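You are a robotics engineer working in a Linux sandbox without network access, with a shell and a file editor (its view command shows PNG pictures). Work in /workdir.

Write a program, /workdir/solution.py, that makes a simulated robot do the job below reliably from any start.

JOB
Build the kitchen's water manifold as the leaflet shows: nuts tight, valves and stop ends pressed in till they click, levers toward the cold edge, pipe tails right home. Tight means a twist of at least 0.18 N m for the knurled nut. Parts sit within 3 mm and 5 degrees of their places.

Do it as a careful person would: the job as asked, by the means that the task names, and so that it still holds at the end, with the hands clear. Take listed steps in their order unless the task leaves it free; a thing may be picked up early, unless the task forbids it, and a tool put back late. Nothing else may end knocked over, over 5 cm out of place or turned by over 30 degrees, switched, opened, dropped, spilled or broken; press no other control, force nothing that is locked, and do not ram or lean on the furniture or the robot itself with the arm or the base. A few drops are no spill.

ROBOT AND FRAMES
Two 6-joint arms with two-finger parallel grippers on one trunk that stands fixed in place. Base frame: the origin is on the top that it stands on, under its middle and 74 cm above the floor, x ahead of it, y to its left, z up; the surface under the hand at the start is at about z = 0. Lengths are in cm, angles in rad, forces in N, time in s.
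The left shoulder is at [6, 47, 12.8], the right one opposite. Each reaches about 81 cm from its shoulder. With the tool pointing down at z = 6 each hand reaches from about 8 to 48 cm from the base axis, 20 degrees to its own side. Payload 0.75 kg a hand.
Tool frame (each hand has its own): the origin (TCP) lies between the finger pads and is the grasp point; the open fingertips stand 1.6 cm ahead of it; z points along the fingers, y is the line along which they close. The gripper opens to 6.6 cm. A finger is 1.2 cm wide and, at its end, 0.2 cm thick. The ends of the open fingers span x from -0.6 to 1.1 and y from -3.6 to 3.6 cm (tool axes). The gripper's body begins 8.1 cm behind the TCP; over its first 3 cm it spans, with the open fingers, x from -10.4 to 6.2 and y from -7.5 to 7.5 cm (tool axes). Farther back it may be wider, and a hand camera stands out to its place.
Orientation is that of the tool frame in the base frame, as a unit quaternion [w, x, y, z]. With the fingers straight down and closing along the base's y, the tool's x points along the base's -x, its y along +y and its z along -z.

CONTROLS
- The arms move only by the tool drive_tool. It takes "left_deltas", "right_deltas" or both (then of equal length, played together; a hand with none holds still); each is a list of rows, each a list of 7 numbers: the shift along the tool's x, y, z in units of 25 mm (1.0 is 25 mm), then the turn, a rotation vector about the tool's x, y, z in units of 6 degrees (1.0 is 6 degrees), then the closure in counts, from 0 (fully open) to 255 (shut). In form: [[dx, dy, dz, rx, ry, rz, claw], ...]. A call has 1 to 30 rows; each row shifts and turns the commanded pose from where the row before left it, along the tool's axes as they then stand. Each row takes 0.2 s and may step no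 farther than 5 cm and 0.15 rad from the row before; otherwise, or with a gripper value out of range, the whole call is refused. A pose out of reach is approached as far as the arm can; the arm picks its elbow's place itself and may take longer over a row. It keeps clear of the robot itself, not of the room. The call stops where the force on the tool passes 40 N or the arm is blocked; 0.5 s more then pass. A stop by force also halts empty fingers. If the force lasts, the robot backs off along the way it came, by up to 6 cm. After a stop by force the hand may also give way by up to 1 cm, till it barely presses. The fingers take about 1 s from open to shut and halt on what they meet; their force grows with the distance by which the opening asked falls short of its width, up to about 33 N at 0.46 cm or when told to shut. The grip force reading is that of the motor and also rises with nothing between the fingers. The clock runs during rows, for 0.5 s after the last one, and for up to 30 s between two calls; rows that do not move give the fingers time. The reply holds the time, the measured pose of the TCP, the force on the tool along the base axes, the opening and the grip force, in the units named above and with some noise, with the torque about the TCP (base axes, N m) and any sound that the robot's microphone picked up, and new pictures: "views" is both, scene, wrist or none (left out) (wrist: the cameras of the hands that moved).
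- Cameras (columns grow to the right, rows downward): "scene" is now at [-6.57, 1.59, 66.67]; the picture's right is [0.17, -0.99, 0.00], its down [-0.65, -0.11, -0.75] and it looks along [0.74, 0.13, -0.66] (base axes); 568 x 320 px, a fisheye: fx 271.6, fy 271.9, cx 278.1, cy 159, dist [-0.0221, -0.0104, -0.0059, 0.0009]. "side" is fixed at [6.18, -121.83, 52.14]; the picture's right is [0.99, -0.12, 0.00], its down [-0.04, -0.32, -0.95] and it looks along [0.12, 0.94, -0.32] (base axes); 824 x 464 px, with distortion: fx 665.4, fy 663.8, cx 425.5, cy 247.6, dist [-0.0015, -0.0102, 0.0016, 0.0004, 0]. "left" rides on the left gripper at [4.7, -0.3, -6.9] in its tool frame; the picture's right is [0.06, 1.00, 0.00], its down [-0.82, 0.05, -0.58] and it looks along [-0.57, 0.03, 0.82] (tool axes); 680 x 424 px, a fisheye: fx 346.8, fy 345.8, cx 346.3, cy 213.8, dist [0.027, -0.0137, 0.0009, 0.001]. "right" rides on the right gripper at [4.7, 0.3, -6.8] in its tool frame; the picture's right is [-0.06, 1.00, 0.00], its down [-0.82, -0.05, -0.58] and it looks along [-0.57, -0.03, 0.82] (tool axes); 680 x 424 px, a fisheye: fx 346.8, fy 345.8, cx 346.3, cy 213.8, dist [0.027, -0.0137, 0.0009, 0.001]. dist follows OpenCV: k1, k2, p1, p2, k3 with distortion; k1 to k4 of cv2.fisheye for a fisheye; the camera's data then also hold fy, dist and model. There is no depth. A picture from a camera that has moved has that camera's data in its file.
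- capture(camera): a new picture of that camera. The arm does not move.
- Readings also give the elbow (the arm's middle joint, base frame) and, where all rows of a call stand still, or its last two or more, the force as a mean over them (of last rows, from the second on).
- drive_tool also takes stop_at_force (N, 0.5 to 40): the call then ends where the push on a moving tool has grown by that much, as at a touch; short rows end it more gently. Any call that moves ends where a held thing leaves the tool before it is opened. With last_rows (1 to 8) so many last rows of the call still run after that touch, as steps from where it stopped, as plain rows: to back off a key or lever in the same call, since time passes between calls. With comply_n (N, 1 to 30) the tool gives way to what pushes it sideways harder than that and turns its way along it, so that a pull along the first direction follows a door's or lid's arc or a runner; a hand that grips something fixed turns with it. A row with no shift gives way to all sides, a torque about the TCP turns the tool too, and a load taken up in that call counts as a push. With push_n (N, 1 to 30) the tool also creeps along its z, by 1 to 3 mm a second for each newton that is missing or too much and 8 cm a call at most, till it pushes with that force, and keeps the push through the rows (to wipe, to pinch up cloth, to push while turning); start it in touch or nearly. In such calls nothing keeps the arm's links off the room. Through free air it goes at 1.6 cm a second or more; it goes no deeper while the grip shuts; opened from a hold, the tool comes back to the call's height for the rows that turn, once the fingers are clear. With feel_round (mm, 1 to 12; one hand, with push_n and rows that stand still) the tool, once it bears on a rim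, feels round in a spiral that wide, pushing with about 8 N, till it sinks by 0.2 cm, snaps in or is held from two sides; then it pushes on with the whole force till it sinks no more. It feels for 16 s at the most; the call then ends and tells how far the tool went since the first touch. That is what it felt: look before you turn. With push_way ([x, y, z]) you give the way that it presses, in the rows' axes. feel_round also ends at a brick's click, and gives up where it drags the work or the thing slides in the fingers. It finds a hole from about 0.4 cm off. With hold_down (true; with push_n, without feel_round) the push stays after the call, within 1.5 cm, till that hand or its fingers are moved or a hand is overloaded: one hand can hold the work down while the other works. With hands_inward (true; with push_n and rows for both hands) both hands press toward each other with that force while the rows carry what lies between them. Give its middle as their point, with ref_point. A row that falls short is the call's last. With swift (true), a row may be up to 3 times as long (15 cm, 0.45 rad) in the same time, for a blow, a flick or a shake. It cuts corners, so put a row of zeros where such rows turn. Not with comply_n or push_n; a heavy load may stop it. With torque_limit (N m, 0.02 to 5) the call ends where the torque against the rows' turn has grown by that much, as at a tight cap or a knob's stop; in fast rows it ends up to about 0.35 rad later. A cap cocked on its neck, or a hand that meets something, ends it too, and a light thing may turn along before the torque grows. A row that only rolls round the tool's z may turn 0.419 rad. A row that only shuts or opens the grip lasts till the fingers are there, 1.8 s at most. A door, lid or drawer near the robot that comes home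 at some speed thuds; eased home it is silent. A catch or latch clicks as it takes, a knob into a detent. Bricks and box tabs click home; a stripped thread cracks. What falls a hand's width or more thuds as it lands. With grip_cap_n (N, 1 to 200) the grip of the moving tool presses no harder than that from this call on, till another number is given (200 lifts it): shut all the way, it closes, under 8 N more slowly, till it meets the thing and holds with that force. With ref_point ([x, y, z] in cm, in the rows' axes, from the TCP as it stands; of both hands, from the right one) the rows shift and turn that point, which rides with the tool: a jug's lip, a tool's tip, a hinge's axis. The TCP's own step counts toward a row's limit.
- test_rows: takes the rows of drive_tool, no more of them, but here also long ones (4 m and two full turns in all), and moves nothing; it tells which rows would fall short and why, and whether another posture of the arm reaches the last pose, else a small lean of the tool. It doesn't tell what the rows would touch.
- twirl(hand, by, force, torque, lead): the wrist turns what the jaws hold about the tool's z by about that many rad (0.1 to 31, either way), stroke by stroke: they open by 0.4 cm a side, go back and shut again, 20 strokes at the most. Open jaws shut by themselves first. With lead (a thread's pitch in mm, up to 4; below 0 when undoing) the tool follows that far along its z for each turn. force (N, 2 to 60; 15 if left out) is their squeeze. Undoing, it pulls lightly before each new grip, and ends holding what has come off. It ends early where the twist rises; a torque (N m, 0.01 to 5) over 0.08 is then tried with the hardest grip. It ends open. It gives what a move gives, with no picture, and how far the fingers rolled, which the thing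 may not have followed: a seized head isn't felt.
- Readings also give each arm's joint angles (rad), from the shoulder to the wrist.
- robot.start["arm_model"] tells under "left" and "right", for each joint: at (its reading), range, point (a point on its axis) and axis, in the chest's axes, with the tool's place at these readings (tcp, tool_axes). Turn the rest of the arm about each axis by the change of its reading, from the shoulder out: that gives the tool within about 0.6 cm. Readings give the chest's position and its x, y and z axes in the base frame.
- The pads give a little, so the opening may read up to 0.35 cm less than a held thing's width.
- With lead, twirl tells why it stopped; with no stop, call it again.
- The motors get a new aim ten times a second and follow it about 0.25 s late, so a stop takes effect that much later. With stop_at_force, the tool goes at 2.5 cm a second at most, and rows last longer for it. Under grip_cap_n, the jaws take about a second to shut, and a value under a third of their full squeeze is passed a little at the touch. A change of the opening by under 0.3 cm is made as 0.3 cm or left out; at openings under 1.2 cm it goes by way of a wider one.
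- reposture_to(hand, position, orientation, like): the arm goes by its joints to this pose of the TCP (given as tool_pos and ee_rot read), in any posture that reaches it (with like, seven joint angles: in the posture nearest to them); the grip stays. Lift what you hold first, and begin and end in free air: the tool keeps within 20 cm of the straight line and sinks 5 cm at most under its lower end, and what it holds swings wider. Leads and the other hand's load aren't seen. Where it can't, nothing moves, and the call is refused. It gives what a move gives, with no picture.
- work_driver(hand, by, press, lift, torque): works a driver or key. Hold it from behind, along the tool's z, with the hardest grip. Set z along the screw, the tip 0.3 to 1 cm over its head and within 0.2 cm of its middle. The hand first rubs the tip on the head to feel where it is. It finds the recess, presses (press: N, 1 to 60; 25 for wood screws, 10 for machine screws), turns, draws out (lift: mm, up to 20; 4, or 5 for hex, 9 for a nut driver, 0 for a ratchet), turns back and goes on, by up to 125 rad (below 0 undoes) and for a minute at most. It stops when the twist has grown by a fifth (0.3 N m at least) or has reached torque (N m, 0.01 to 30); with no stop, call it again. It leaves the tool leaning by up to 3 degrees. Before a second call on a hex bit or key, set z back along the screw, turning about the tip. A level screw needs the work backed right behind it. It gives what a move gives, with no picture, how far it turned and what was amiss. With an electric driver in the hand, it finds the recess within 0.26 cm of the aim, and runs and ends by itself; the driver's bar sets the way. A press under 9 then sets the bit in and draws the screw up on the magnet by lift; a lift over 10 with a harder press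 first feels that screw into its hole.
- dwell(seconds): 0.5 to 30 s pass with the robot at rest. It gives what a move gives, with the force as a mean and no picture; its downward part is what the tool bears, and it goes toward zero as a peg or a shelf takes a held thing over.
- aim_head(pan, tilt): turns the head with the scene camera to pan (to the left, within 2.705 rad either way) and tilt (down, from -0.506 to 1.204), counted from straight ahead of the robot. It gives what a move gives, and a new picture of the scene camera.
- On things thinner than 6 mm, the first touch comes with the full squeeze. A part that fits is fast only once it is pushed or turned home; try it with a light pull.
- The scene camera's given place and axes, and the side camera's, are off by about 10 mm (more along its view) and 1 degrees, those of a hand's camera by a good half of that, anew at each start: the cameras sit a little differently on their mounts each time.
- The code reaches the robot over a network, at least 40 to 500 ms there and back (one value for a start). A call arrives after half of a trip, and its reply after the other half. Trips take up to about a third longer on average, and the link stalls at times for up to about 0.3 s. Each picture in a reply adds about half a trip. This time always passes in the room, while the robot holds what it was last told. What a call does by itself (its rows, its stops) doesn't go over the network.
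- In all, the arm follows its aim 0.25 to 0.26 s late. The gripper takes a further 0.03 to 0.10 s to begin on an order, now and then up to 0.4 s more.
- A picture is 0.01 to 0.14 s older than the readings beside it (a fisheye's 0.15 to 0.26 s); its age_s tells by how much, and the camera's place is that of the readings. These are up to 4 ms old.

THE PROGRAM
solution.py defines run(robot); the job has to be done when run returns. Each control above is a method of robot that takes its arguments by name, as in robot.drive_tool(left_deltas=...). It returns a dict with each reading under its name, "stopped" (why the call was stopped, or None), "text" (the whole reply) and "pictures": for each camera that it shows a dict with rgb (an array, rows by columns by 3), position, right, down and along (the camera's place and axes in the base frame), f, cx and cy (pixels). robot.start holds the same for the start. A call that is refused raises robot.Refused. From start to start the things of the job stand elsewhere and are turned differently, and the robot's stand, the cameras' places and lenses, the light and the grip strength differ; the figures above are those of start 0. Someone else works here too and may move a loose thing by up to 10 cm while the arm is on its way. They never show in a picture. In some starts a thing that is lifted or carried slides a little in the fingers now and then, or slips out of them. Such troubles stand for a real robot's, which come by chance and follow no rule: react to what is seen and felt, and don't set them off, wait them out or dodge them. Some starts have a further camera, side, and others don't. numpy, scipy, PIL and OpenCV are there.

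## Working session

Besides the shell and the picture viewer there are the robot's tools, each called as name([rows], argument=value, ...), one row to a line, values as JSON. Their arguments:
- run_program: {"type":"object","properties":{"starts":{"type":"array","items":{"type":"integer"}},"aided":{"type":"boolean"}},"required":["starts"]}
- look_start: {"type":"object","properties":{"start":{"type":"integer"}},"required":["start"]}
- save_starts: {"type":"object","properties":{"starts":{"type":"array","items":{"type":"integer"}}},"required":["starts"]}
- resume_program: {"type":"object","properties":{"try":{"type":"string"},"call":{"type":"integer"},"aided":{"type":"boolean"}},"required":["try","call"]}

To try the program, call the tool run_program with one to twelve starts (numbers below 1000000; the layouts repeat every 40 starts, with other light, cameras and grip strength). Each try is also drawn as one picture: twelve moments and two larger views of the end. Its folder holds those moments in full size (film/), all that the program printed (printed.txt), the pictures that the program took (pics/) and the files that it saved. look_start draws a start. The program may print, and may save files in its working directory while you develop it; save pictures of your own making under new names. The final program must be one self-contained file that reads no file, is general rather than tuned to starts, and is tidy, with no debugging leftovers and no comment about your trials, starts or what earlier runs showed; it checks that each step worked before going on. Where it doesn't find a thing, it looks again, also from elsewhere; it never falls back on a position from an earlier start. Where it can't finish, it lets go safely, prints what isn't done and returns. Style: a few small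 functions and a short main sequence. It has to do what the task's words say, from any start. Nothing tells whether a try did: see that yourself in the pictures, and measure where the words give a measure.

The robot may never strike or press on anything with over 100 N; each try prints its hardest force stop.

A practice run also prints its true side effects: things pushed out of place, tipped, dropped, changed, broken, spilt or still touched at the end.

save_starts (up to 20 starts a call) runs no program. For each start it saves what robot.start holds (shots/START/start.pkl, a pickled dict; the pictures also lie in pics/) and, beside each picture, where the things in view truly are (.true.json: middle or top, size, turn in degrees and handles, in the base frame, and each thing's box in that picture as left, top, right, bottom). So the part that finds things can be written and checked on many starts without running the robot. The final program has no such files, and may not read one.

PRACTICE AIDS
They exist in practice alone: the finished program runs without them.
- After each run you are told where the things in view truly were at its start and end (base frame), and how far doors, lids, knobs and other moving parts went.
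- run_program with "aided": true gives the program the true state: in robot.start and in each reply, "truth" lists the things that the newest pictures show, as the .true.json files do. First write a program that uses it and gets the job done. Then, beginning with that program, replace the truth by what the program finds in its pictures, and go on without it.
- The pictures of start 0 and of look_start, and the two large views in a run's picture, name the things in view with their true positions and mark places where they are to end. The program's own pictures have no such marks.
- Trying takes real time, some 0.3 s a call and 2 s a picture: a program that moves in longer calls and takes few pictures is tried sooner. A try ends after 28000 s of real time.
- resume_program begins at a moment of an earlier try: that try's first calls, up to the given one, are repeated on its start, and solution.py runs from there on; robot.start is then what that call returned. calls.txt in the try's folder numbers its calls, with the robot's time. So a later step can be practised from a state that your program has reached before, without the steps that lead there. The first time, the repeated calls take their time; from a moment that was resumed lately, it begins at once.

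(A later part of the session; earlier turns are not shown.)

```bash
cd /workdir; ls; wc -l src/*.py dev/*.py
```

```text
dev
out
pics
runs
shots
solution.py
src
src_old
start0
    71 src/a_geom.py
   119 src/b_shapes.py
    80 src/c_parts.py
   179 src/d_sight.py
   164 src/e_arm.py
    88 src/f_calib.py
    69 src/g_kinds.py
    87 src/h_bench.py
    99 src/i_plan.py
    69 src/j_moves.py
    44 dev/base.py
    24 dev/c0.py
    45 dev/cal1.py
    25 dev/cal2.py
    28 dev/cal3.py
    55 dev/dims.py
    13 dev/e1.py
    20 dev/e10.py
    24 dev/e11.py
    25 dev/e12.py
    19 dev/e13.py
    22 dev/e2.py
    34 dev/e3.py
    29 dev/e4.py
    29 dev/e5.py
    14 dev/e6.py
    14 dev/e7.py
    11 dev/e8.py
    16 dev/e9.py
    44 dev/edges.py
    20 dev/ex.py
    56 dev/fing.py
    13 dev/fr.py
    73 dev/kin.py
    47 dev/lib.py
    37 dev/logger.py
    23 dev/meas.py
    18 dev/mont.py
     5 dev/recal.py
    29 dev/stiff.py
    12 dev/stiff2.py
    19 dev/stiff3.py
    16 dev/t1.py
    30 dev/t2.py
    44 dev/t3.py
    20 dev/t4.py
     8 dev/t5.py
     7 dev/tab.py
  2037 total
```

```bash
cd /workdir; cat src/a_geom.py src/b_shapes.py src/c_parts.py
```

```text
"""Builds the water manifold of the leaflet. Lengths in cm, poses as 4 x 4 matrices in the base frame."""
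from functools import cache, cached_property

import cv2
import numpy as np
from numpy.linalg import inv, norm
from scipy.spatial import ConvexHull
from scipy.spatial.transform import Rotation

DEG = np.pi / 180
UP = np.array([0.0, 0.0, 1.0])


class Mishap(Exception):
    """A step did not go as planned."""


# ---------------------------------------------------------------- poses

def turn(x=0.0, y=0.0, z=0.0):
    out = np.eye(4)
    out[:3, :3] = cv2.Rodrigues(np.array([x, y, z], float))[0]
    return out


def shift(x=0.0, y=0.0, z=0.0):
    out = np.eye(4)
    out[:3, 3] = x, y, z
    return out


def step(six):
    """The pose given by a rotation vector and a shift."""
    return shift(*six[3:]) @ turn(*six[:3])


def gap(a, b):
    """The step that leads from pose a to pose b, in a's axes."""
    d = inv(a) @ b
    return np.r_[Rotation.from_matrix(d[:3, :3]).as_rotvec(), d[:3, 3]]


def apply(pose, points):
    return np.asarray(points, float) @ pose[:3, :3].T + pose[:3, 3]


def unit(v):
    return v / (norm(v, axis=-1, keepdims=True) + 1e-12)


def heading(v):
    return np.arctan2(v[1], v[0])


def turns(every, span=360):
    return np.arange(0, span, every) * DEG


def improve(misses, x, spread, slack):
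    """One robust least-squares step for x, which is expected within spread of 0; also the data's certainty."""
    now = misses(x)
    slopes = np.array([misses(x + 1e-4 * nudge) - now for nudge in np.eye(len(x))]).T / 1e-4
    weights = 1 / (4 * (slack ** 2 + now ** 2))
    certainty = slopes.T @ (slopes * weights[:, None])
    return x - np.linalg.solve(certainty + np.diag(spread ** -2.0), slopes.T @ (now * weights) + x / spread ** 2), certainty


def hand_pose(point, azimuth, lean=0.0):
    """A tool at the point with its fingers down, leaning so that they point toward the azimuth."""
    return shift(*point) @ turn(z=azimuth) @ turn(y=np.pi - lean)

# ---------------------------------------------------------------- shapes

COLOURS = {"red": (200, 45, 45), "blue": (45, 85, 170), "copper": (165, 75, 35), "brass": (190, 140, 30),
           "white": (200, 200, 200), "black": (45, 45, 45), "hole": (5, 5, 5), "wood": (200, 165, 115)}


class Solid:
    """A convex piece of a thing. Its outline is sought in the pictures unless it is not sharp."""

    def __init__(self, corners, colour=None, sharp=True):
        self.corners, self.colour, self.sharp = np.array(corners, float), colour, sharp and colour is not None
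        self.faces = np.unique(ConvexHull(self.corners).equations.round(5), axis=0)
        self.middle = self.corners.mean(0)
        self.radius = norm(self.corners - self.middle, axis=1).max()

    def distance(self, points):
        return (points @ self.faces[:, :3].T + self.faces[:, 3]).max(-1)

    def entry(self, eye, rays):
        """How far each ray runs before it meets the solid."""
        near = np.flatnonzero(norm(np.cross(rays, self.middle - eye), axis=1) < self.radius)
        slope = rays[near] @ self.faces[:, :3].T + 1e-12
        run = -(self.faces[:, :3] @ eye + self.faces[:, 3]) / slope
        enter, leave = np.where(slope < 0, run, 0).max(1), np.where(slope > 0, run, np.inf).min(1)
        out = np.full(len(rays), np.inf)
        out[near] = np.where(enter < leave, enter, np.inf)
        return out

    def outline(self, eye, spacing):
        """Points on the outline as seen from the eye, and the outward normals there."""
        look = unit(self.middle - eye)
        offsets = self.corners - eye
        if (offsets @ look).min() < 0.1:
            return np.zeros((0, 3)), np.zeros((0, 3))
        flat = offsets @ np.linalg.svd(look[None])[2][1:].T / (offsets @ look)[:, None]
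        ring = cv2.convexHull(flat.astype(np.float32), returnPoints=False).ravel()
        first, second = self.corners[ring], self.corners[np.roll(ring, -1)]
        across = np.cross(unit(first - eye), unit(second - eye))
        run = np.r_[0, np.cumsum(norm(across, axis=1))]
        side, share = np.divmod(np.interp(np.arange(spacing / 2, run[-1], spacing), run, np.arange(len(run))), 1)
        side = side.astype(int)
        normals = unit(across * -np.sign(across @ look)[:, None])
        return first[side] + share[:, None] * (second - first)[side], normals[side]


def block(xs, ys, zs, colour=None, sharp=True):
    return Solid([(x, y, z) for x in xs for y in ys for z in zs], colour, sharp)


def rod(radius, zs, colour=None, sharp=True, at=np.eye(4), sides=24):
    angles = np.arange(sides) * 2 * np.pi / sides
    return Solid(apply(at, [(radius * np.cos(a), radius * np.sin(a), z) for a in angles for z in zs]), colour, sharp)


class Thing:
    def __init__(self, name, solids, pose):
        self.name, self.solids, self.pose = name, solids, pose
        corners = np.vstack([solid.corners for solid in solids])
        self.low, self.high = corners.min(0), corners.max(0)

    def at(self, pose):
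        return Thing(self.name, self.solids, pose)

    def distance(self, points, colour=None):
        local = apply(inv(self.pose), points)
        return np.min([s.distance(local) for s in self.solids if colour in (None, s.colour)], axis=0)


def skin(solids, spacing):
    """Points all over the solids, about this far apart."""
    points = [solid.corners for solid in solids]
    for corners in points[:]:
        pairs = corners[ConvexHull(corners).simplices[:, [[0, 1], [1, 2], [2, 0]]].reshape(-1, 2)]
        points += [np.linspace(a, b, 2 + int(norm(b - a) / spacing)) for a, b in pairs]
    points = np.vstack(points)
    return points[np.unique(np.round(points / spacing), axis=0, return_index=True)[1]]


def joined(things):
    """The things as one, in the frame of the first."""
    first = things[0]
    return Thing(first.name, [Solid(apply(inv(first.pose) @ thing.pose, solid.corners), solid.colour, solid.sharp)
                              for thing in things for solid in thing.solids], first.pose)


class Relief:
    """The height of whatever stands on the bench, cell by cell."""
    CELL, CORNER, SIZE = 0.15, np.float32([-20, -75]), (640, 1000)

    def __init__(self, things):
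        self.tops = {0: np.zeros(self.SIZE[::-1], np.float32)}
        pieces = [apply(thing.pose, solid.corners) for thing in things for solid in thing.solids]
        for corners in sorted(pieces, key=lambda corners: corners[:, 2].max()):
            cv2.fillConvexPoly(self.tops[0], cv2.convexHull(self.cells(corners)), corners[:, 2].max())

    def cells(self, points):
        return np.clip((points[..., :2] - self.CORNER) / self.CELL, 0, np.float32(self.SIZE) - 1).astype(np.int32)

    def headroom(self, points, margin=0):
        """How high each point is above the highest thing within the margin."""
        if margin not in self.tops:
            size = 2 * round(margin / self.CELL) + 1
            self.tops[margin] = cv2.dilate(self.tops[0], cv2.getStructuringElement(cv2.MORPH_ELLIPSE, (size, size)))
        cells = self.cells(points)
        return points[..., 2] - self.tops[margin][cells[..., 1], cells[..., 0]]

    def crowding(self, tools, points):
        """A price for each tool pose, which grows as the tool's points come near to things."""
        prices, points = np.zeros(len(tools)), np.float32(points)
        for chunk in np.array_split(np.arange(len(tools)), 1 + len(tools) // 500):
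            placed = points @ np.float32(tools[chunk, :3, :3].swapaxes(1, 2)) + np.float32(tools[chunk, None, :3, 3])
            placed[..., 2] += 0.15 + 0.15 * np.minimum(points[:, 2], 0)
            for margin, price in (0.9, 0.15), (0.6, 0.4), (0.3, 1.2), (0.15, 3), (0, np.inf):
                near = self.headroom(placed, margin).min(1) < 0
                chunk, placed = chunk[near], placed[near]
                prices[chunk] = price
        return prices


# ---------------------------------------------------------------- the parts, each in its own frame

def fingers(opening):
    solids = []
    for side in (1, -1):
        tip = [(0.93, -0.03, 1.6), (-0.1, -0.03, 1.6), (0.93, 0.15, 1.5), (-0.1, 0.15, 1.5)]
        waist = [(1.44, 1.6, -1.4), (-1.25, 0.31, -1.4), (1.3, 0.0, -1.4), (-1.0, 1.6, -1.4)]
        root = [(2.5, 4.2, -6.2), (-3.1, 0.85, -6.2), (2.0, 0.6, -6.2), (-2.5, 4.2, -6.2)]
        for corners, sharp in ((tip + waist, True), (waist + root, False)):
            solids.append(Solid([(x, side * (opening / 2 + y), z) for x, y, z in corners], "black", sharp))
    return solids


HAND_BODY = [block((-3.5, 3.5), (-7.5, 7.5), (-11, -8.1)), block((3, 6.2), (-2, 2), (-11, -5.5)),
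             block((-10.4, -3.5), (-3, 3), (-14, -10.3)), rod(4.5, (-24, -11), sides=8)]


@cache
def hand_points(opening):
    return np.vstack([skin(fingers(opening)[::2], 0.6), skin(fingers(opening)[1::2], 1.2), skin(HAND_BODY, 2.5)])


PORTS, ROW, STUD, FLOOR = (-7.2, -2.4, 2.4, 7.2), 4.0, 10.8, 1.4


def plate():
    solids = [block((-13.5, 13.5), (-8.5, 8.5), (0, 0.8), "white", False)]
    for side, colour in ((1, "red"), (-1, "blue")):
        solids += [block((-8.5, 8.5), side * np.array(ys), (0.8, 0.82), colour) for ys in ((2.6, 5.4), (6.7, 8.1))]
        solids.append(rod(0.3, (0.8, 5.4), "white", False, shift(x=side * STUD), 8))
        for xs in (9.6, 12.1), (-12.1, -9.6):
            solids += [block(xs, side * (ROW + np.array(ys)), (0.8, top), "black", False)
                       for ys, top in (((-2, -1.35), 2.8), ((-1.35, 1.35), FLOOR), ((1.35, 2), 2.8))]
        solids += [block(xs, side * (ROW + np.array([-2, 2])), (0.8, top), "black", False)
                   for xs, top in (((-12.5, -12.1), 1.7), ((12.1, 12.5), 2.8))]
    return solids


def manifold(colour):
    section = [(a * y, 1.3 + b * z) for a in (1, -1) for b in (1, -1) for y, z in ((1.3, 0.87), (0.87, 1.3))]
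    along = shift(z=1.3) @ turn(y=np.pi / 2) @ turn(z=np.pi / 6)
    solids = [Solid([(x, y, z) for x in (-12, 12) for y, z in section], "brass"),
              rod(0.75, (-13.2, -12), "brass", False, along, 8), rod(1.3, (-15.25, -13.2), colour, True, along, 6)]
    for x in PORTS:
        solids += [rod(1.18, (3.85, 4.3), colour, True, shift(x)), rod(1.05, (2.6, 3.85), "brass", False, shift(x), 12)]
    return solids


def clamp():
    return [block((-5.8, 5.8), (-1, 1), (1.38, 1.4), "white"), rod(0.35, (1.4, 1.41), "hole"),
            block((-5.8, 5.8), (-1, 1), (0.9, 1.38)),
            block((-5.8, -5.4), (-1, 1), (0, 0.9)), block((5.4, 5.8), (-1, 1), (0, 0.9))]


def nut():
    return [rod(1.22, (0.5, 1.6), "black"), rod(0.7, (0, 0.5), "black"), rod(0.28, (1.6, 1.61), "hole")]


def valve(colour):
    return [rod(0.75, (0, 1.5), "white"), rod(1.27, (1.5, 5.4), colour), rod(1.32, (5.4, 5.85), "white"),
            rod(1.27, (5.85, 6), colour), block((-0.35, 0.35), (-2.35, -1.8), (2.15, 4.75), "white"),
            block((-0.35, 0.35), (-1.8, -1.2), (2.5, 3.3), "white", False)]


def stop_end():
    return [rod(1.19, (1.5, 3), "black"), rod(0.75, (0, 1.5), "black")]


def pipe():
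    return [rod(0.74, (0, 7), "copper"), rod(0.6, (7, 7.01), "hole"), rod(0.6, (-0.01, 0), "hole")]


HOLES, RACK_TOP = [(6.4 * i, 5.4 * k) for i in range(-1, 2) for k in range(-2, 3)], 2.5


def rack():
    return ([block((-9.6, 9.6), (-13.5, 13.5), (0, RACK_TOP))]
            + [rod(0.85, (RACK_TOP, RACK_TOP + 0.02), "hole", True, shift(*hole), 16) for hole in HOLES])
```

```bash
cd /workdir; cat src/d_sight.py src/e_arm.py
```

```text
# ---------------------------------------------------------------- sight

def picture_pose(picture):
    u, _, v = np.linalg.svd(np.array([picture["right"], picture["down"], picture["along"]]).T)
    return shift(*picture["position"]) @ turn(*Rotation.from_matrix(u @ v).as_rotvec())


def contrast(inner, outer):
    """Weights of red, green and blue that tell one colour from another beside it, whatever the shade."""
    a, b = unit(np.array(COLOURS[inner], float)), unit(np.array(COLOURS[outer or "wood"], float))
    if inner == outer:
        return np.zeros(3)
    if inner in ("black", "hole"):
        return -b / 2
    if outer in ("black", "hole"):
        return a / 2
    return unit(a - (a @ b) * b)


class View:
    """A hand camera's picture, with the readings that belong to it."""

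    def __init__(self, arm):
        self.arm, self.joints, self.reading, self.opening = arm, arm.joints, arm.reading, arm.opening
        self.picture = arm.reply["pictures"][arm.side]
        self.rgb = self.picture["rgb"].astype(np.float32)
        self.told, self.likenesses = picture_pose(self.picture), {}
        self.place()

    def place(self):
        correction = self.arm.correction(self.joints)
        self.pose, self.tool = correction @ self.told @ self.arm.mount, correction @ self.reading
        self.fingers = Thing("fingers", fingers(self.opening), self.tool)
        self.clear = self.shows(np.indices(self.rgb.shape[:2])[::-1].transpose(1, 2, 0)).astype(np.float32)
        for solid in self.fingers.solids:
            rim = self.pixels(apply(self.tool, solid.outline(apply(inv(self.tool), self.pose[:3, 3]), 0.02)[0]))
            if len(rim):
                cv2.fillPoly(self.clear, [rim.astype(np.int32)], 0)

    def pixels(self, points):
        p, local = self.picture, (points - self.pose[:3, 3]) @ self.pose[:3, :3]
        radius = norm(local[..., :2], axis=-1, keepdims=True) + 1e-9
        angle = np.arctan2(radius, local[..., 2:])
        bent = angle * np.polyval([*p["dist"][::-1], 1], np.minimum(angle, 1.4) ** 2)
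        return local[..., :2] * bent / radius * (p["f"], p["fy"]) + (p["cx"], p["cy"])

    def shows(self, pixels):
        size = np.array(self.rgb.shape[1::-1])
        return ((pixels > 4) & (pixels < size - 5)).all(-1) & (norm(pixels - size / 2, axis=-1) < 0.53 * size[0])

    def sample(self, pixels, image=None):
        return cv2.remap(self.rgb if image is None else image, pixels.astype(np.float32), None, cv2.INTER_LINEAR,
                         borderMode=cv2.BORDER_REPLICATE)

    def cast(self, points, things):
        """For the rays toward these points: the solids that they meet first, and how far away."""
        solids, runs = [None], [np.full(len(points), 1e3)]
        for thing in things:
            eye = apply(inv(thing.pose), self.pose[:3, 3])
            rays = unit(points - self.pose[:3, 3]) @ thing.pose[:3, :3]
            solids += thing.solids
            runs += [solid.entry(eye, rays) for solid in thing.solids]
        return np.array(solids)[np.argmin(runs, 0)], np.min(runs, 0)


class Edges:
    """The visible outline of a thing in one view, and where the picture has it."""

    def __init__(self, view, thing, others):
        self.view = view
        eye, focal = apply(inv(thing.pose), view.pose[:3, 3]), view.picture["f"]
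        sharp = [solid for solid in thing.solids if solid.sharp]
        outlines = [solid.outline(eye, 4 / focal) for solid in sharp]
        owners = np.repeat(sharp, [len(points) for points, _ in outlines])
        points, normals = (np.vstack(column) for column in zip(*outlines))
        depth = norm(points - eye, axis=1)
        aside = normals * depth[:, None] / focal
        scene = [thing, *others] + [view.fingers] * (thing.name != "fingers")
        inner, _ = view.cast(apply(thing.pose, points - 1.5 * aside), scene)
        outer, run = view.cast(apply(thing.pose, points + 2 * aside), scene)
        weights = np.array([contrast(a.colour, b and b.colour) for a, b in zip(owners, outer)]).reshape(-1, 3)
        keep = (inner == owners) & (run > depth - 0.6) & weights.any(1)
        keep &= view.shows(view.pixels(apply(thing.pose, points)))
        self.points, self.aside, self.weights, self.owners = points[keep], aside[keep], weights[keep], owners[keep]
        self.scale = focal / np.median(depth) if len(depth) else 1

    def seek(self, pose, reach):
        """Looks for the strongest edge within reach (cm) of each point."""
        self.targets = self.view.pixels(apply(pose, self.points))
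        self.normals = unit(self.view.pixels(apply(pose, self.points + self.aside)) - self.targets)
        self.width = max(2.0, reach * self.scale)
        self.found = np.zeros(len(self.points), bool)
        if not len(self.points):
            return
        steps = np.arange(-self.width - 2, self.width + 2.01, 0.5)
        lines = self.targets[:, None] + steps[:, None] * self.normals[:, None]
        along = self.normals[:, None, ::-1] * (1, -1)
        profile = np.einsum("nlc,nc->nl", sum(self.view.sample(lines + k * along) for k in (-1, 0, 1)), self.weights)
        slope = cv2.GaussianBlur(np.gradient(profile, axis=1) / -1.5, (9, 1), 1.4)[:, 3:-3]
        peaks = (slope[:, 1:-1] >= slope[:, :-2]) & (slope[:, 1:-1] >= slope[:, 2:])
        best = np.argmax(slope[:, 1:-1] * peaks * (1 - 0.4 * abs(steps[4:-4]) / self.width), 1)
        before, peak, after = (slope[np.arange(len(best)), best + k] for k in range(3))
        offset = steps[4 + best] + np.clip(0.25 * (before - after) / (before - 2 * peak + after - 1e-9), -0.5, 0.5)
        self.targets = self.targets + offset[:, None] * self.normals
        self.found = (peak > 2) & (peak >= before) & (peak >= after)

    def misses(self, pose):
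        return ((self.view.pixels(apply(pose, self.points)) - self.targets) * self.normals).sum(1)[self.found]


def fit(thing, views, others=(), give=(0.1, 0.1, 0.1, 1, 1, 1), reach=0.6):
    """A copy of the thing, moved till its outline lies on the pictures' edges; give tells how freely it may
    turn about and shift along its own axes. Its support is the share of the outline that was found."""
    def misses(six):
        return np.concatenate([edge.misses(thing.pose @ step(six)) for edge in edges])

    fitted, six = thing.at(thing.pose), np.zeros(6)
    for share in (1, 0.7, 0.4, 0.2, 0.1, 0.1):
        edges = [Edges(view, fitted, others) for view in views]
        for edge in edges:
            edge.seek(fitted.pose, share * reach)
        slack = np.concatenate([np.full(edge.found.sum(), max(0.6, edge.width / 4)) for edge in edges])
        for _ in range(4):
            six, fitted.certainty = improve(misses, six, np.array(give), slack)
        fitted.pose = thing.pose @ step(six)
    fitted.seen = sum(len(edge.points) for edge in edges)
    fitted.support = (abs(misses(six)) < 2 * slack).sum() / (fitted.seen + 5)
    return fitted


def likeness(view, colour):
    """A picture that is 1 where the view has this colour, and 0 where it has not."""
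    if colour not in view.likenesses:
        red, green, blue = np.log(cv2.GaussianBlur(view.rgb, (0, 0), 0.7) + 15).transpose(2, 0, 1)
        warm, cool = red - green, blue - green
        around = cv2.medianBlur(np.uint8(np.clip(128 + 200 * (cool - warm), 0, 255)), 61) / 200 - 0.64
        bright = cv2.medianBlur(np.uint8(40 * red), 61) / 40
        tests = {"red": [warm - 0.5, 2 * (cool + 0.35)], "blue": [cool - warm - 0.6],
                 "copper": [warm - 0.42, -0.25 - cool], "brass": [-0.7 - cool, 0.6 - warm],
                 "white": [1.5 * (cool - warm - around - 0.1), 0.35 - abs(cool - warm), green - bright + 0.5],
                 "black": [bright - 0.45 - red, 0.4 - abs(cool - warm)],
                 "hole": [np.maximum(bright - 0.35 - green, warm - 0.42)]}[colour]
        view.likenesses[colour] = np.clip(0.5 + np.min(tests, 0) / 0.25, 0, 1).astype(np.float32)
    return view.likenesses[colour]


def filling(views, colour, points):
    """How well each point of a grid has the colour in the views that show it, steep views counting most."""
    total, seen = 0, 0.01
    for view in views:
        pixels = view.pixels(points)
        weight = view.sample(pixels, view.clear) * unit(points - view.pose[:3, 3])[..., 2] ** 6
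        total, seen = total + weight * view.sample(pixels, likeness(view, colour)), seen + weight
    return (total / seen).astype(np.float32)


def search(thing, marks, views, area, yaws, count):
    """Likely poses of a thing that may be shifted within the area and turned by any of the yaws.
    Each mark is a colour and a height at which the thing is cut and compared with the views."""
    cell = 0.25
    half = int((max(norm(apply(thing.pose, s.corners)[:, :2], axis=1).max() for s in thing.solids) + 1) / cell)
    own = np.stack(np.meshgrid(*[np.arange(-half, half + 1) * cell] * 2), -1)
    floor = np.stack(np.meshgrid(*(np.arange(low - half * cell, high + half * cell, cell) for low, high in area)), -1)
    scores = 0
    for colour, height in marks:
        inside = (thing.distance(np.insert(own, 2, height, -1), colour) < 0).astype(np.float32)
        rim = cv2.dilate(inside, cv2.getStructuringElement(cv2.MORPH_ELLIPSE, (9, 9))) - inside
        pattern, filled = inside / inside.sum() - rim / rim.sum(), filling(views, colour, np.insert(floor, 2, height, -1))
        turned = (cv2.warpAffine(pattern, cv2.getRotationMatrix2D((half, half), -yaw / DEG, 1), pattern.shape) for yaw in yaws)
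        scores = scores + np.array([cv2.matchTemplate(filled, one, cv2.TM_CCORR) for one in turned]) / len(marks)
    best, found = scores.max(0), []
    while len(found) < count and best.max() > 0.15:
        row, column = np.unravel_index(best.argmax(), best.shape)
        yaw = yaws[scores[:, row, column].argmax()]
        found.append((best.max(), shift(*floor[row + half, column + half]) @ turn(z=yaw) @ thing.pose))
        cv2.circle(best, (int(column), int(row)), 7, 0, -1)
    return found


# ---------------------------------------------------------------- arms

UPPER, FORE, HAND, CRANK = np.hypot(5.95, 30), 30.0, 19.975, np.arctan2(5.95, 30)
JOINT_LOW = np.array([-2.9, -1.2, 0.45, -2.2, 0.3, -2.98])
JOINT_HIGH = np.array([2.9, 1.18, 2.8, 2.2, 2.14, 2.98])
DRAG = np.array([0.17, 0.96, 0.47, 0.14, 0.19, 0.26]) * DEG
HOOK = np.array([0.9, 1.0, 1.2, 1.1, 1.1, 1.1]) * DEG
STIFFNESS = np.array([100, 290, 370, 50, 60, 12]) * 100.0
ROW_UNITS = np.array([6 * DEG] * 3 + [2.5] * 3)
FULL_OPENING, CAMERA = 6.6, np.array([4.7, 0, -6.8])


class Arm:
    """One arm. Its readings are corrected by joint offsets and a camera mount that calibrate() finds,
    and its commands lead each joint by the friction that it drags and the load that bends it."""

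    def __init__(self, robot, side):
        self.robot, self.side, self.sign = robot, side, 1 if side == "left" else -1
        self.shoulder = np.array([6.0, 47.0 * self.sign, 12.8])
        self.offsets, self.mount = np.zeros(6), np.eye(4)
        self.claw, self.held, self.hold, self.width, self.heard = 0, None, None, 0.0, ""
        self.take(robot.start)
        self.restart()

    def take(self, reply):
        w, x, y, z = reply[self.side + "_ee_rot"]
        self.reading = shift(*reply[self.side + "_tool_pos"]) @ turn(*Rotation.from_quat([x, y, z, w]).as_rotvec())
        self.joints = np.delete(reply[self.side + "_joint angles"], 2)
        self.opening, self.reply = reply[self.side + "_opening"], reply
        self.twist = -self.reading[:3, 2] @ reply[self.side + "_wrist_torque"]
        self.heard += " ".join(line for line in reply["text"].splitlines() if line.startswith("heard"))
        if self.held:
            self.held.pose = self.pose @ inv(self.hold)

    def restart(self):
        self.command, self.aim, self.known = self.reading, self.joints, False
        self.lead, self.trim, self.press = np.zeros(6), np.zeros(6), 0.0

    def reset(self):
        """Makes the robot's command known again, as is needed at the start and after a stop."""
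        x, y, z, w = Rotation.from_matrix(self.reading[:3, :3]).as_quat()
        self.restart()
        self.take(self.robot.reposture_to(hand=self.side, position=self.reading[:3, 3].tolist(), orientation=[w, x, y, z],
                                          like=np.insert(self.joints, 2, 0).tolist()))
        self.known = True

    def forward(self, q):
        s = -self.sign
        return (shift(*self.shoulder) @ turn(z=s * q[0]) @ turn(y=q[1]) @ shift(5.95, 0, 30) @ turn(y=q[2])
                @ shift(z=FORE) @ turn(z=s * q[3]) @ turn(y=q[4]) @ turn(z=s * q[5]) @ shift(z=HAND))

    def pose_at(self, q):
        return self.forward(q + self.offsets)

    def joints_for(self, poses):
        x, y, z = np.moveaxis(poses[..., :3, 3] - HAND * poses[..., :3, 2] - self.shoulder, -1, 0)
        swing, s = np.arctan2(y, x), -self.sign
        bend = np.arccos(np.clip((x * x + y * y + z * z - UPPER ** 2 - FORE ** 2) / (2 * UPPER * FORE), -1, 1))
        rise = np.arctan2(np.hypot(x, y), z) - np.arctan2(FORE * np.sin(bend), UPPER + FORE * np.cos(bend))
        east, north, up = np.moveaxis(poses[..., :3, :3], (-2, -1), (0, 1))
        out, across = east * np.cos(swing) + north * np.sin(swing), north * np.cos(swing) - east * np.sin(swing)
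        cos, sin = np.cos(rise + bend), np.sin(rise + bend)
        under, along = out * cos - up * sin, out * sin + up * cos
        return np.stack([s * swing, rise - CRANK, bend + CRANK, s * np.arctan2(across[2], under[2]),
                         np.arccos(np.clip(along[2], -1, 1)), s * np.arctan2(along[1], -along[0])], -1) - self.offsets

    def room(self, poses):
        """How far (rad) the joints stay inside their working range at these poses; below 0 is out of reach."""
        q = self.joints_for(poses)
        return np.minimum(q - JOINT_LOW, JOINT_HIGH - q).min(-1)

    def within_reach(self, pose):
        """The pose, drawn toward the shoulder if the arm is too short for it."""
        inward = unit((self.shoulder - pose[:3, 3]) * (1, 1, 0))
        while self.joints_for(pose)[2] < JOINT_LOW[2] and inward @ (self.shoulder - pose[:3, 3]) > 20:
            pose = shift(*inward / 4) @ pose
        return pose

    def sag(self, q):
        """How far the arm's weight, less the force with which it is to press down, bends each joint."""
        def energy(q):
            tool = self.pose_at(q)
            return 480 * np.cos(q[1] + CRANK) + (10.6 - self.press) * tool[2, 3] - 8.1 * HAND * tool[2, 2]
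        return (energy(q) - np.array([energy(q + nudge) for nudge in 1e-4 * np.eye(6)])) / 1e-4 / STIFFNESS

    def correction(self, q):
        return self.pose_at(q) @ inv(self.forward(q))

    @property
    def pose(self):
        return self.correction(self.joints) @ self.reading

    def path(self, goals, pace=3.0):
        """Joint angles, a row each, along straight lines through the goals where the joints allow it."""
        rows = [self.aim]
        for goal in goals:
            a, b, start = rows[-1], self.joints_for(goal), self.pose_at(rows[-1])
            count = int(np.ceil(max(norm(goal[:3, 3] - start[:3, 3]) / pace, abs(b - a).sum() / 0.25,
                                    norm(gap(start, goal)[:3]) / 0.1, abs(b - a)[5] / 0.1, 1)))
            shares = np.linspace(0, 1, count + 1)[1:, None]
            swung = a + shares * (b - a)
            straight = np.array([self.pose_at(q) for q in swung])
            straight[:, :3, 3] = start[:3, 3] + shares * (goal[:3, 3] - start[:3, 3])
            rows += list(self.joints_for(straight) if self.room(straight).min() > -0.05 else swung)
        return rows[1:]

    def drive(self, rows, views="none", **options):
        """Plays the rows; returns why the arm stopped short, or None."""
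        self.take(self.robot.drive_tool(**{self.side + "_deltas": [[*map(float, row), self.claw] for row in rows]},
                                        views=views, **options))
        if self.reply["stopped"]:
            note("  STOP", self.reply["stopped"], self.pose[:3, 3])
            self.restart()
        if self.held and self.opening < self.width - 0.6:
            name, self.held = self.held.name, None
            raise Mishap(f"the {name} slipped out of the fingers")
        return self.reply["stopped"]

    def follow(self, path, rest=0, views="none"):
        rows = []
        for q in [*path, *[path[-1]] * rest]:
            self.lead, self.aim = np.clip(self.lead + (q - self.aim) / (0.15 * DEG), -1, 1), q
            first, six = self.command, gap(self.command, self.forward(q + DRAG * self.lead + self.trim - self.sag(q)))
            count = int(np.ceil(max(norm(six[:3]) / 0.14, norm(six[3:]) / 4.8, 1)))
            for share in np.linspace(0, 1, count + 1)[1:]:
                rows.append(np.roll(gap(self.command, first @ step(share * six)) / ROW_UNITS, 3))
                self.command = first @ step(share * six)
        for first in range(0, len(rows), 30):
            if self.drive(rows[first:first + 30], views if first + 30 >= len(rows) else "none"):
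                raise Mishap(f"the {self.side} arm {self.reply['stopped']}")

    def move(self, *goals, pace=3.0, **options):
        self.follow(self.path([self.within_reach(goal) for goal in goals], pace), **options)

    def settle(self, goal, way, tolerance, point=(0, 0, 0)):
        """Brings a point of the tool exactly to its place, with each joint ready to go on along the way."""
        q = self.joints_for(goal)
        away = q - self.joints_for(shift(*way) @ goal)
        self.follow(self.path([goal], 1.2))
        for _ in range(4):
            miss = apply(self.pose, point) - apply(goal, point)
            note("  settle", miss, (q - self.joints) / DEG, self.trim / DEG)
            if norm(np.cross(miss, way)) < tolerance and norm(miss) < 0.3:
                break
            hook = HOOK * np.where(abs(away) > 0.2 * DEG, np.sign(away), np.where(self.lead > 0, -1, 1))
            self.trim = self.trim + (q - self.joints) * (self.lead * hook < -0.5 * HOOK)
            self.follow(self.path([self.pose_at(q + hook)], 1.5) + [q + share * hook for share in np.linspace(1, 0, 8)])

    def roll(self, angle, rate=0.4, **options):
        """Turns the hand about its own axis; returns why it stopped short, or None."""
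        count = int(np.ceil(abs(angle) / rate))
        self.command, self.aim = self.command @ turn(z=angle), self.aim - self.sign * angle * np.eye(6)[5]
        return self.drive([(0, 0, 0, 0, 0, angle / count / ROW_UNITS[0])] * count, **options)

    def ease(self):
        """Takes all push off the hand where it stands."""
        self.aim, self.lead, self.press = self.joints, np.zeros(6), 0.0
        self.follow([self.aim])

    def grip(self, opening, force=200):
        self.claw = int(round(255 * np.clip(1 - opening / FULL_OPENING, 0, 1)))
        self.drive(np.zeros((2, 6)), grip_cap_n=force)
```

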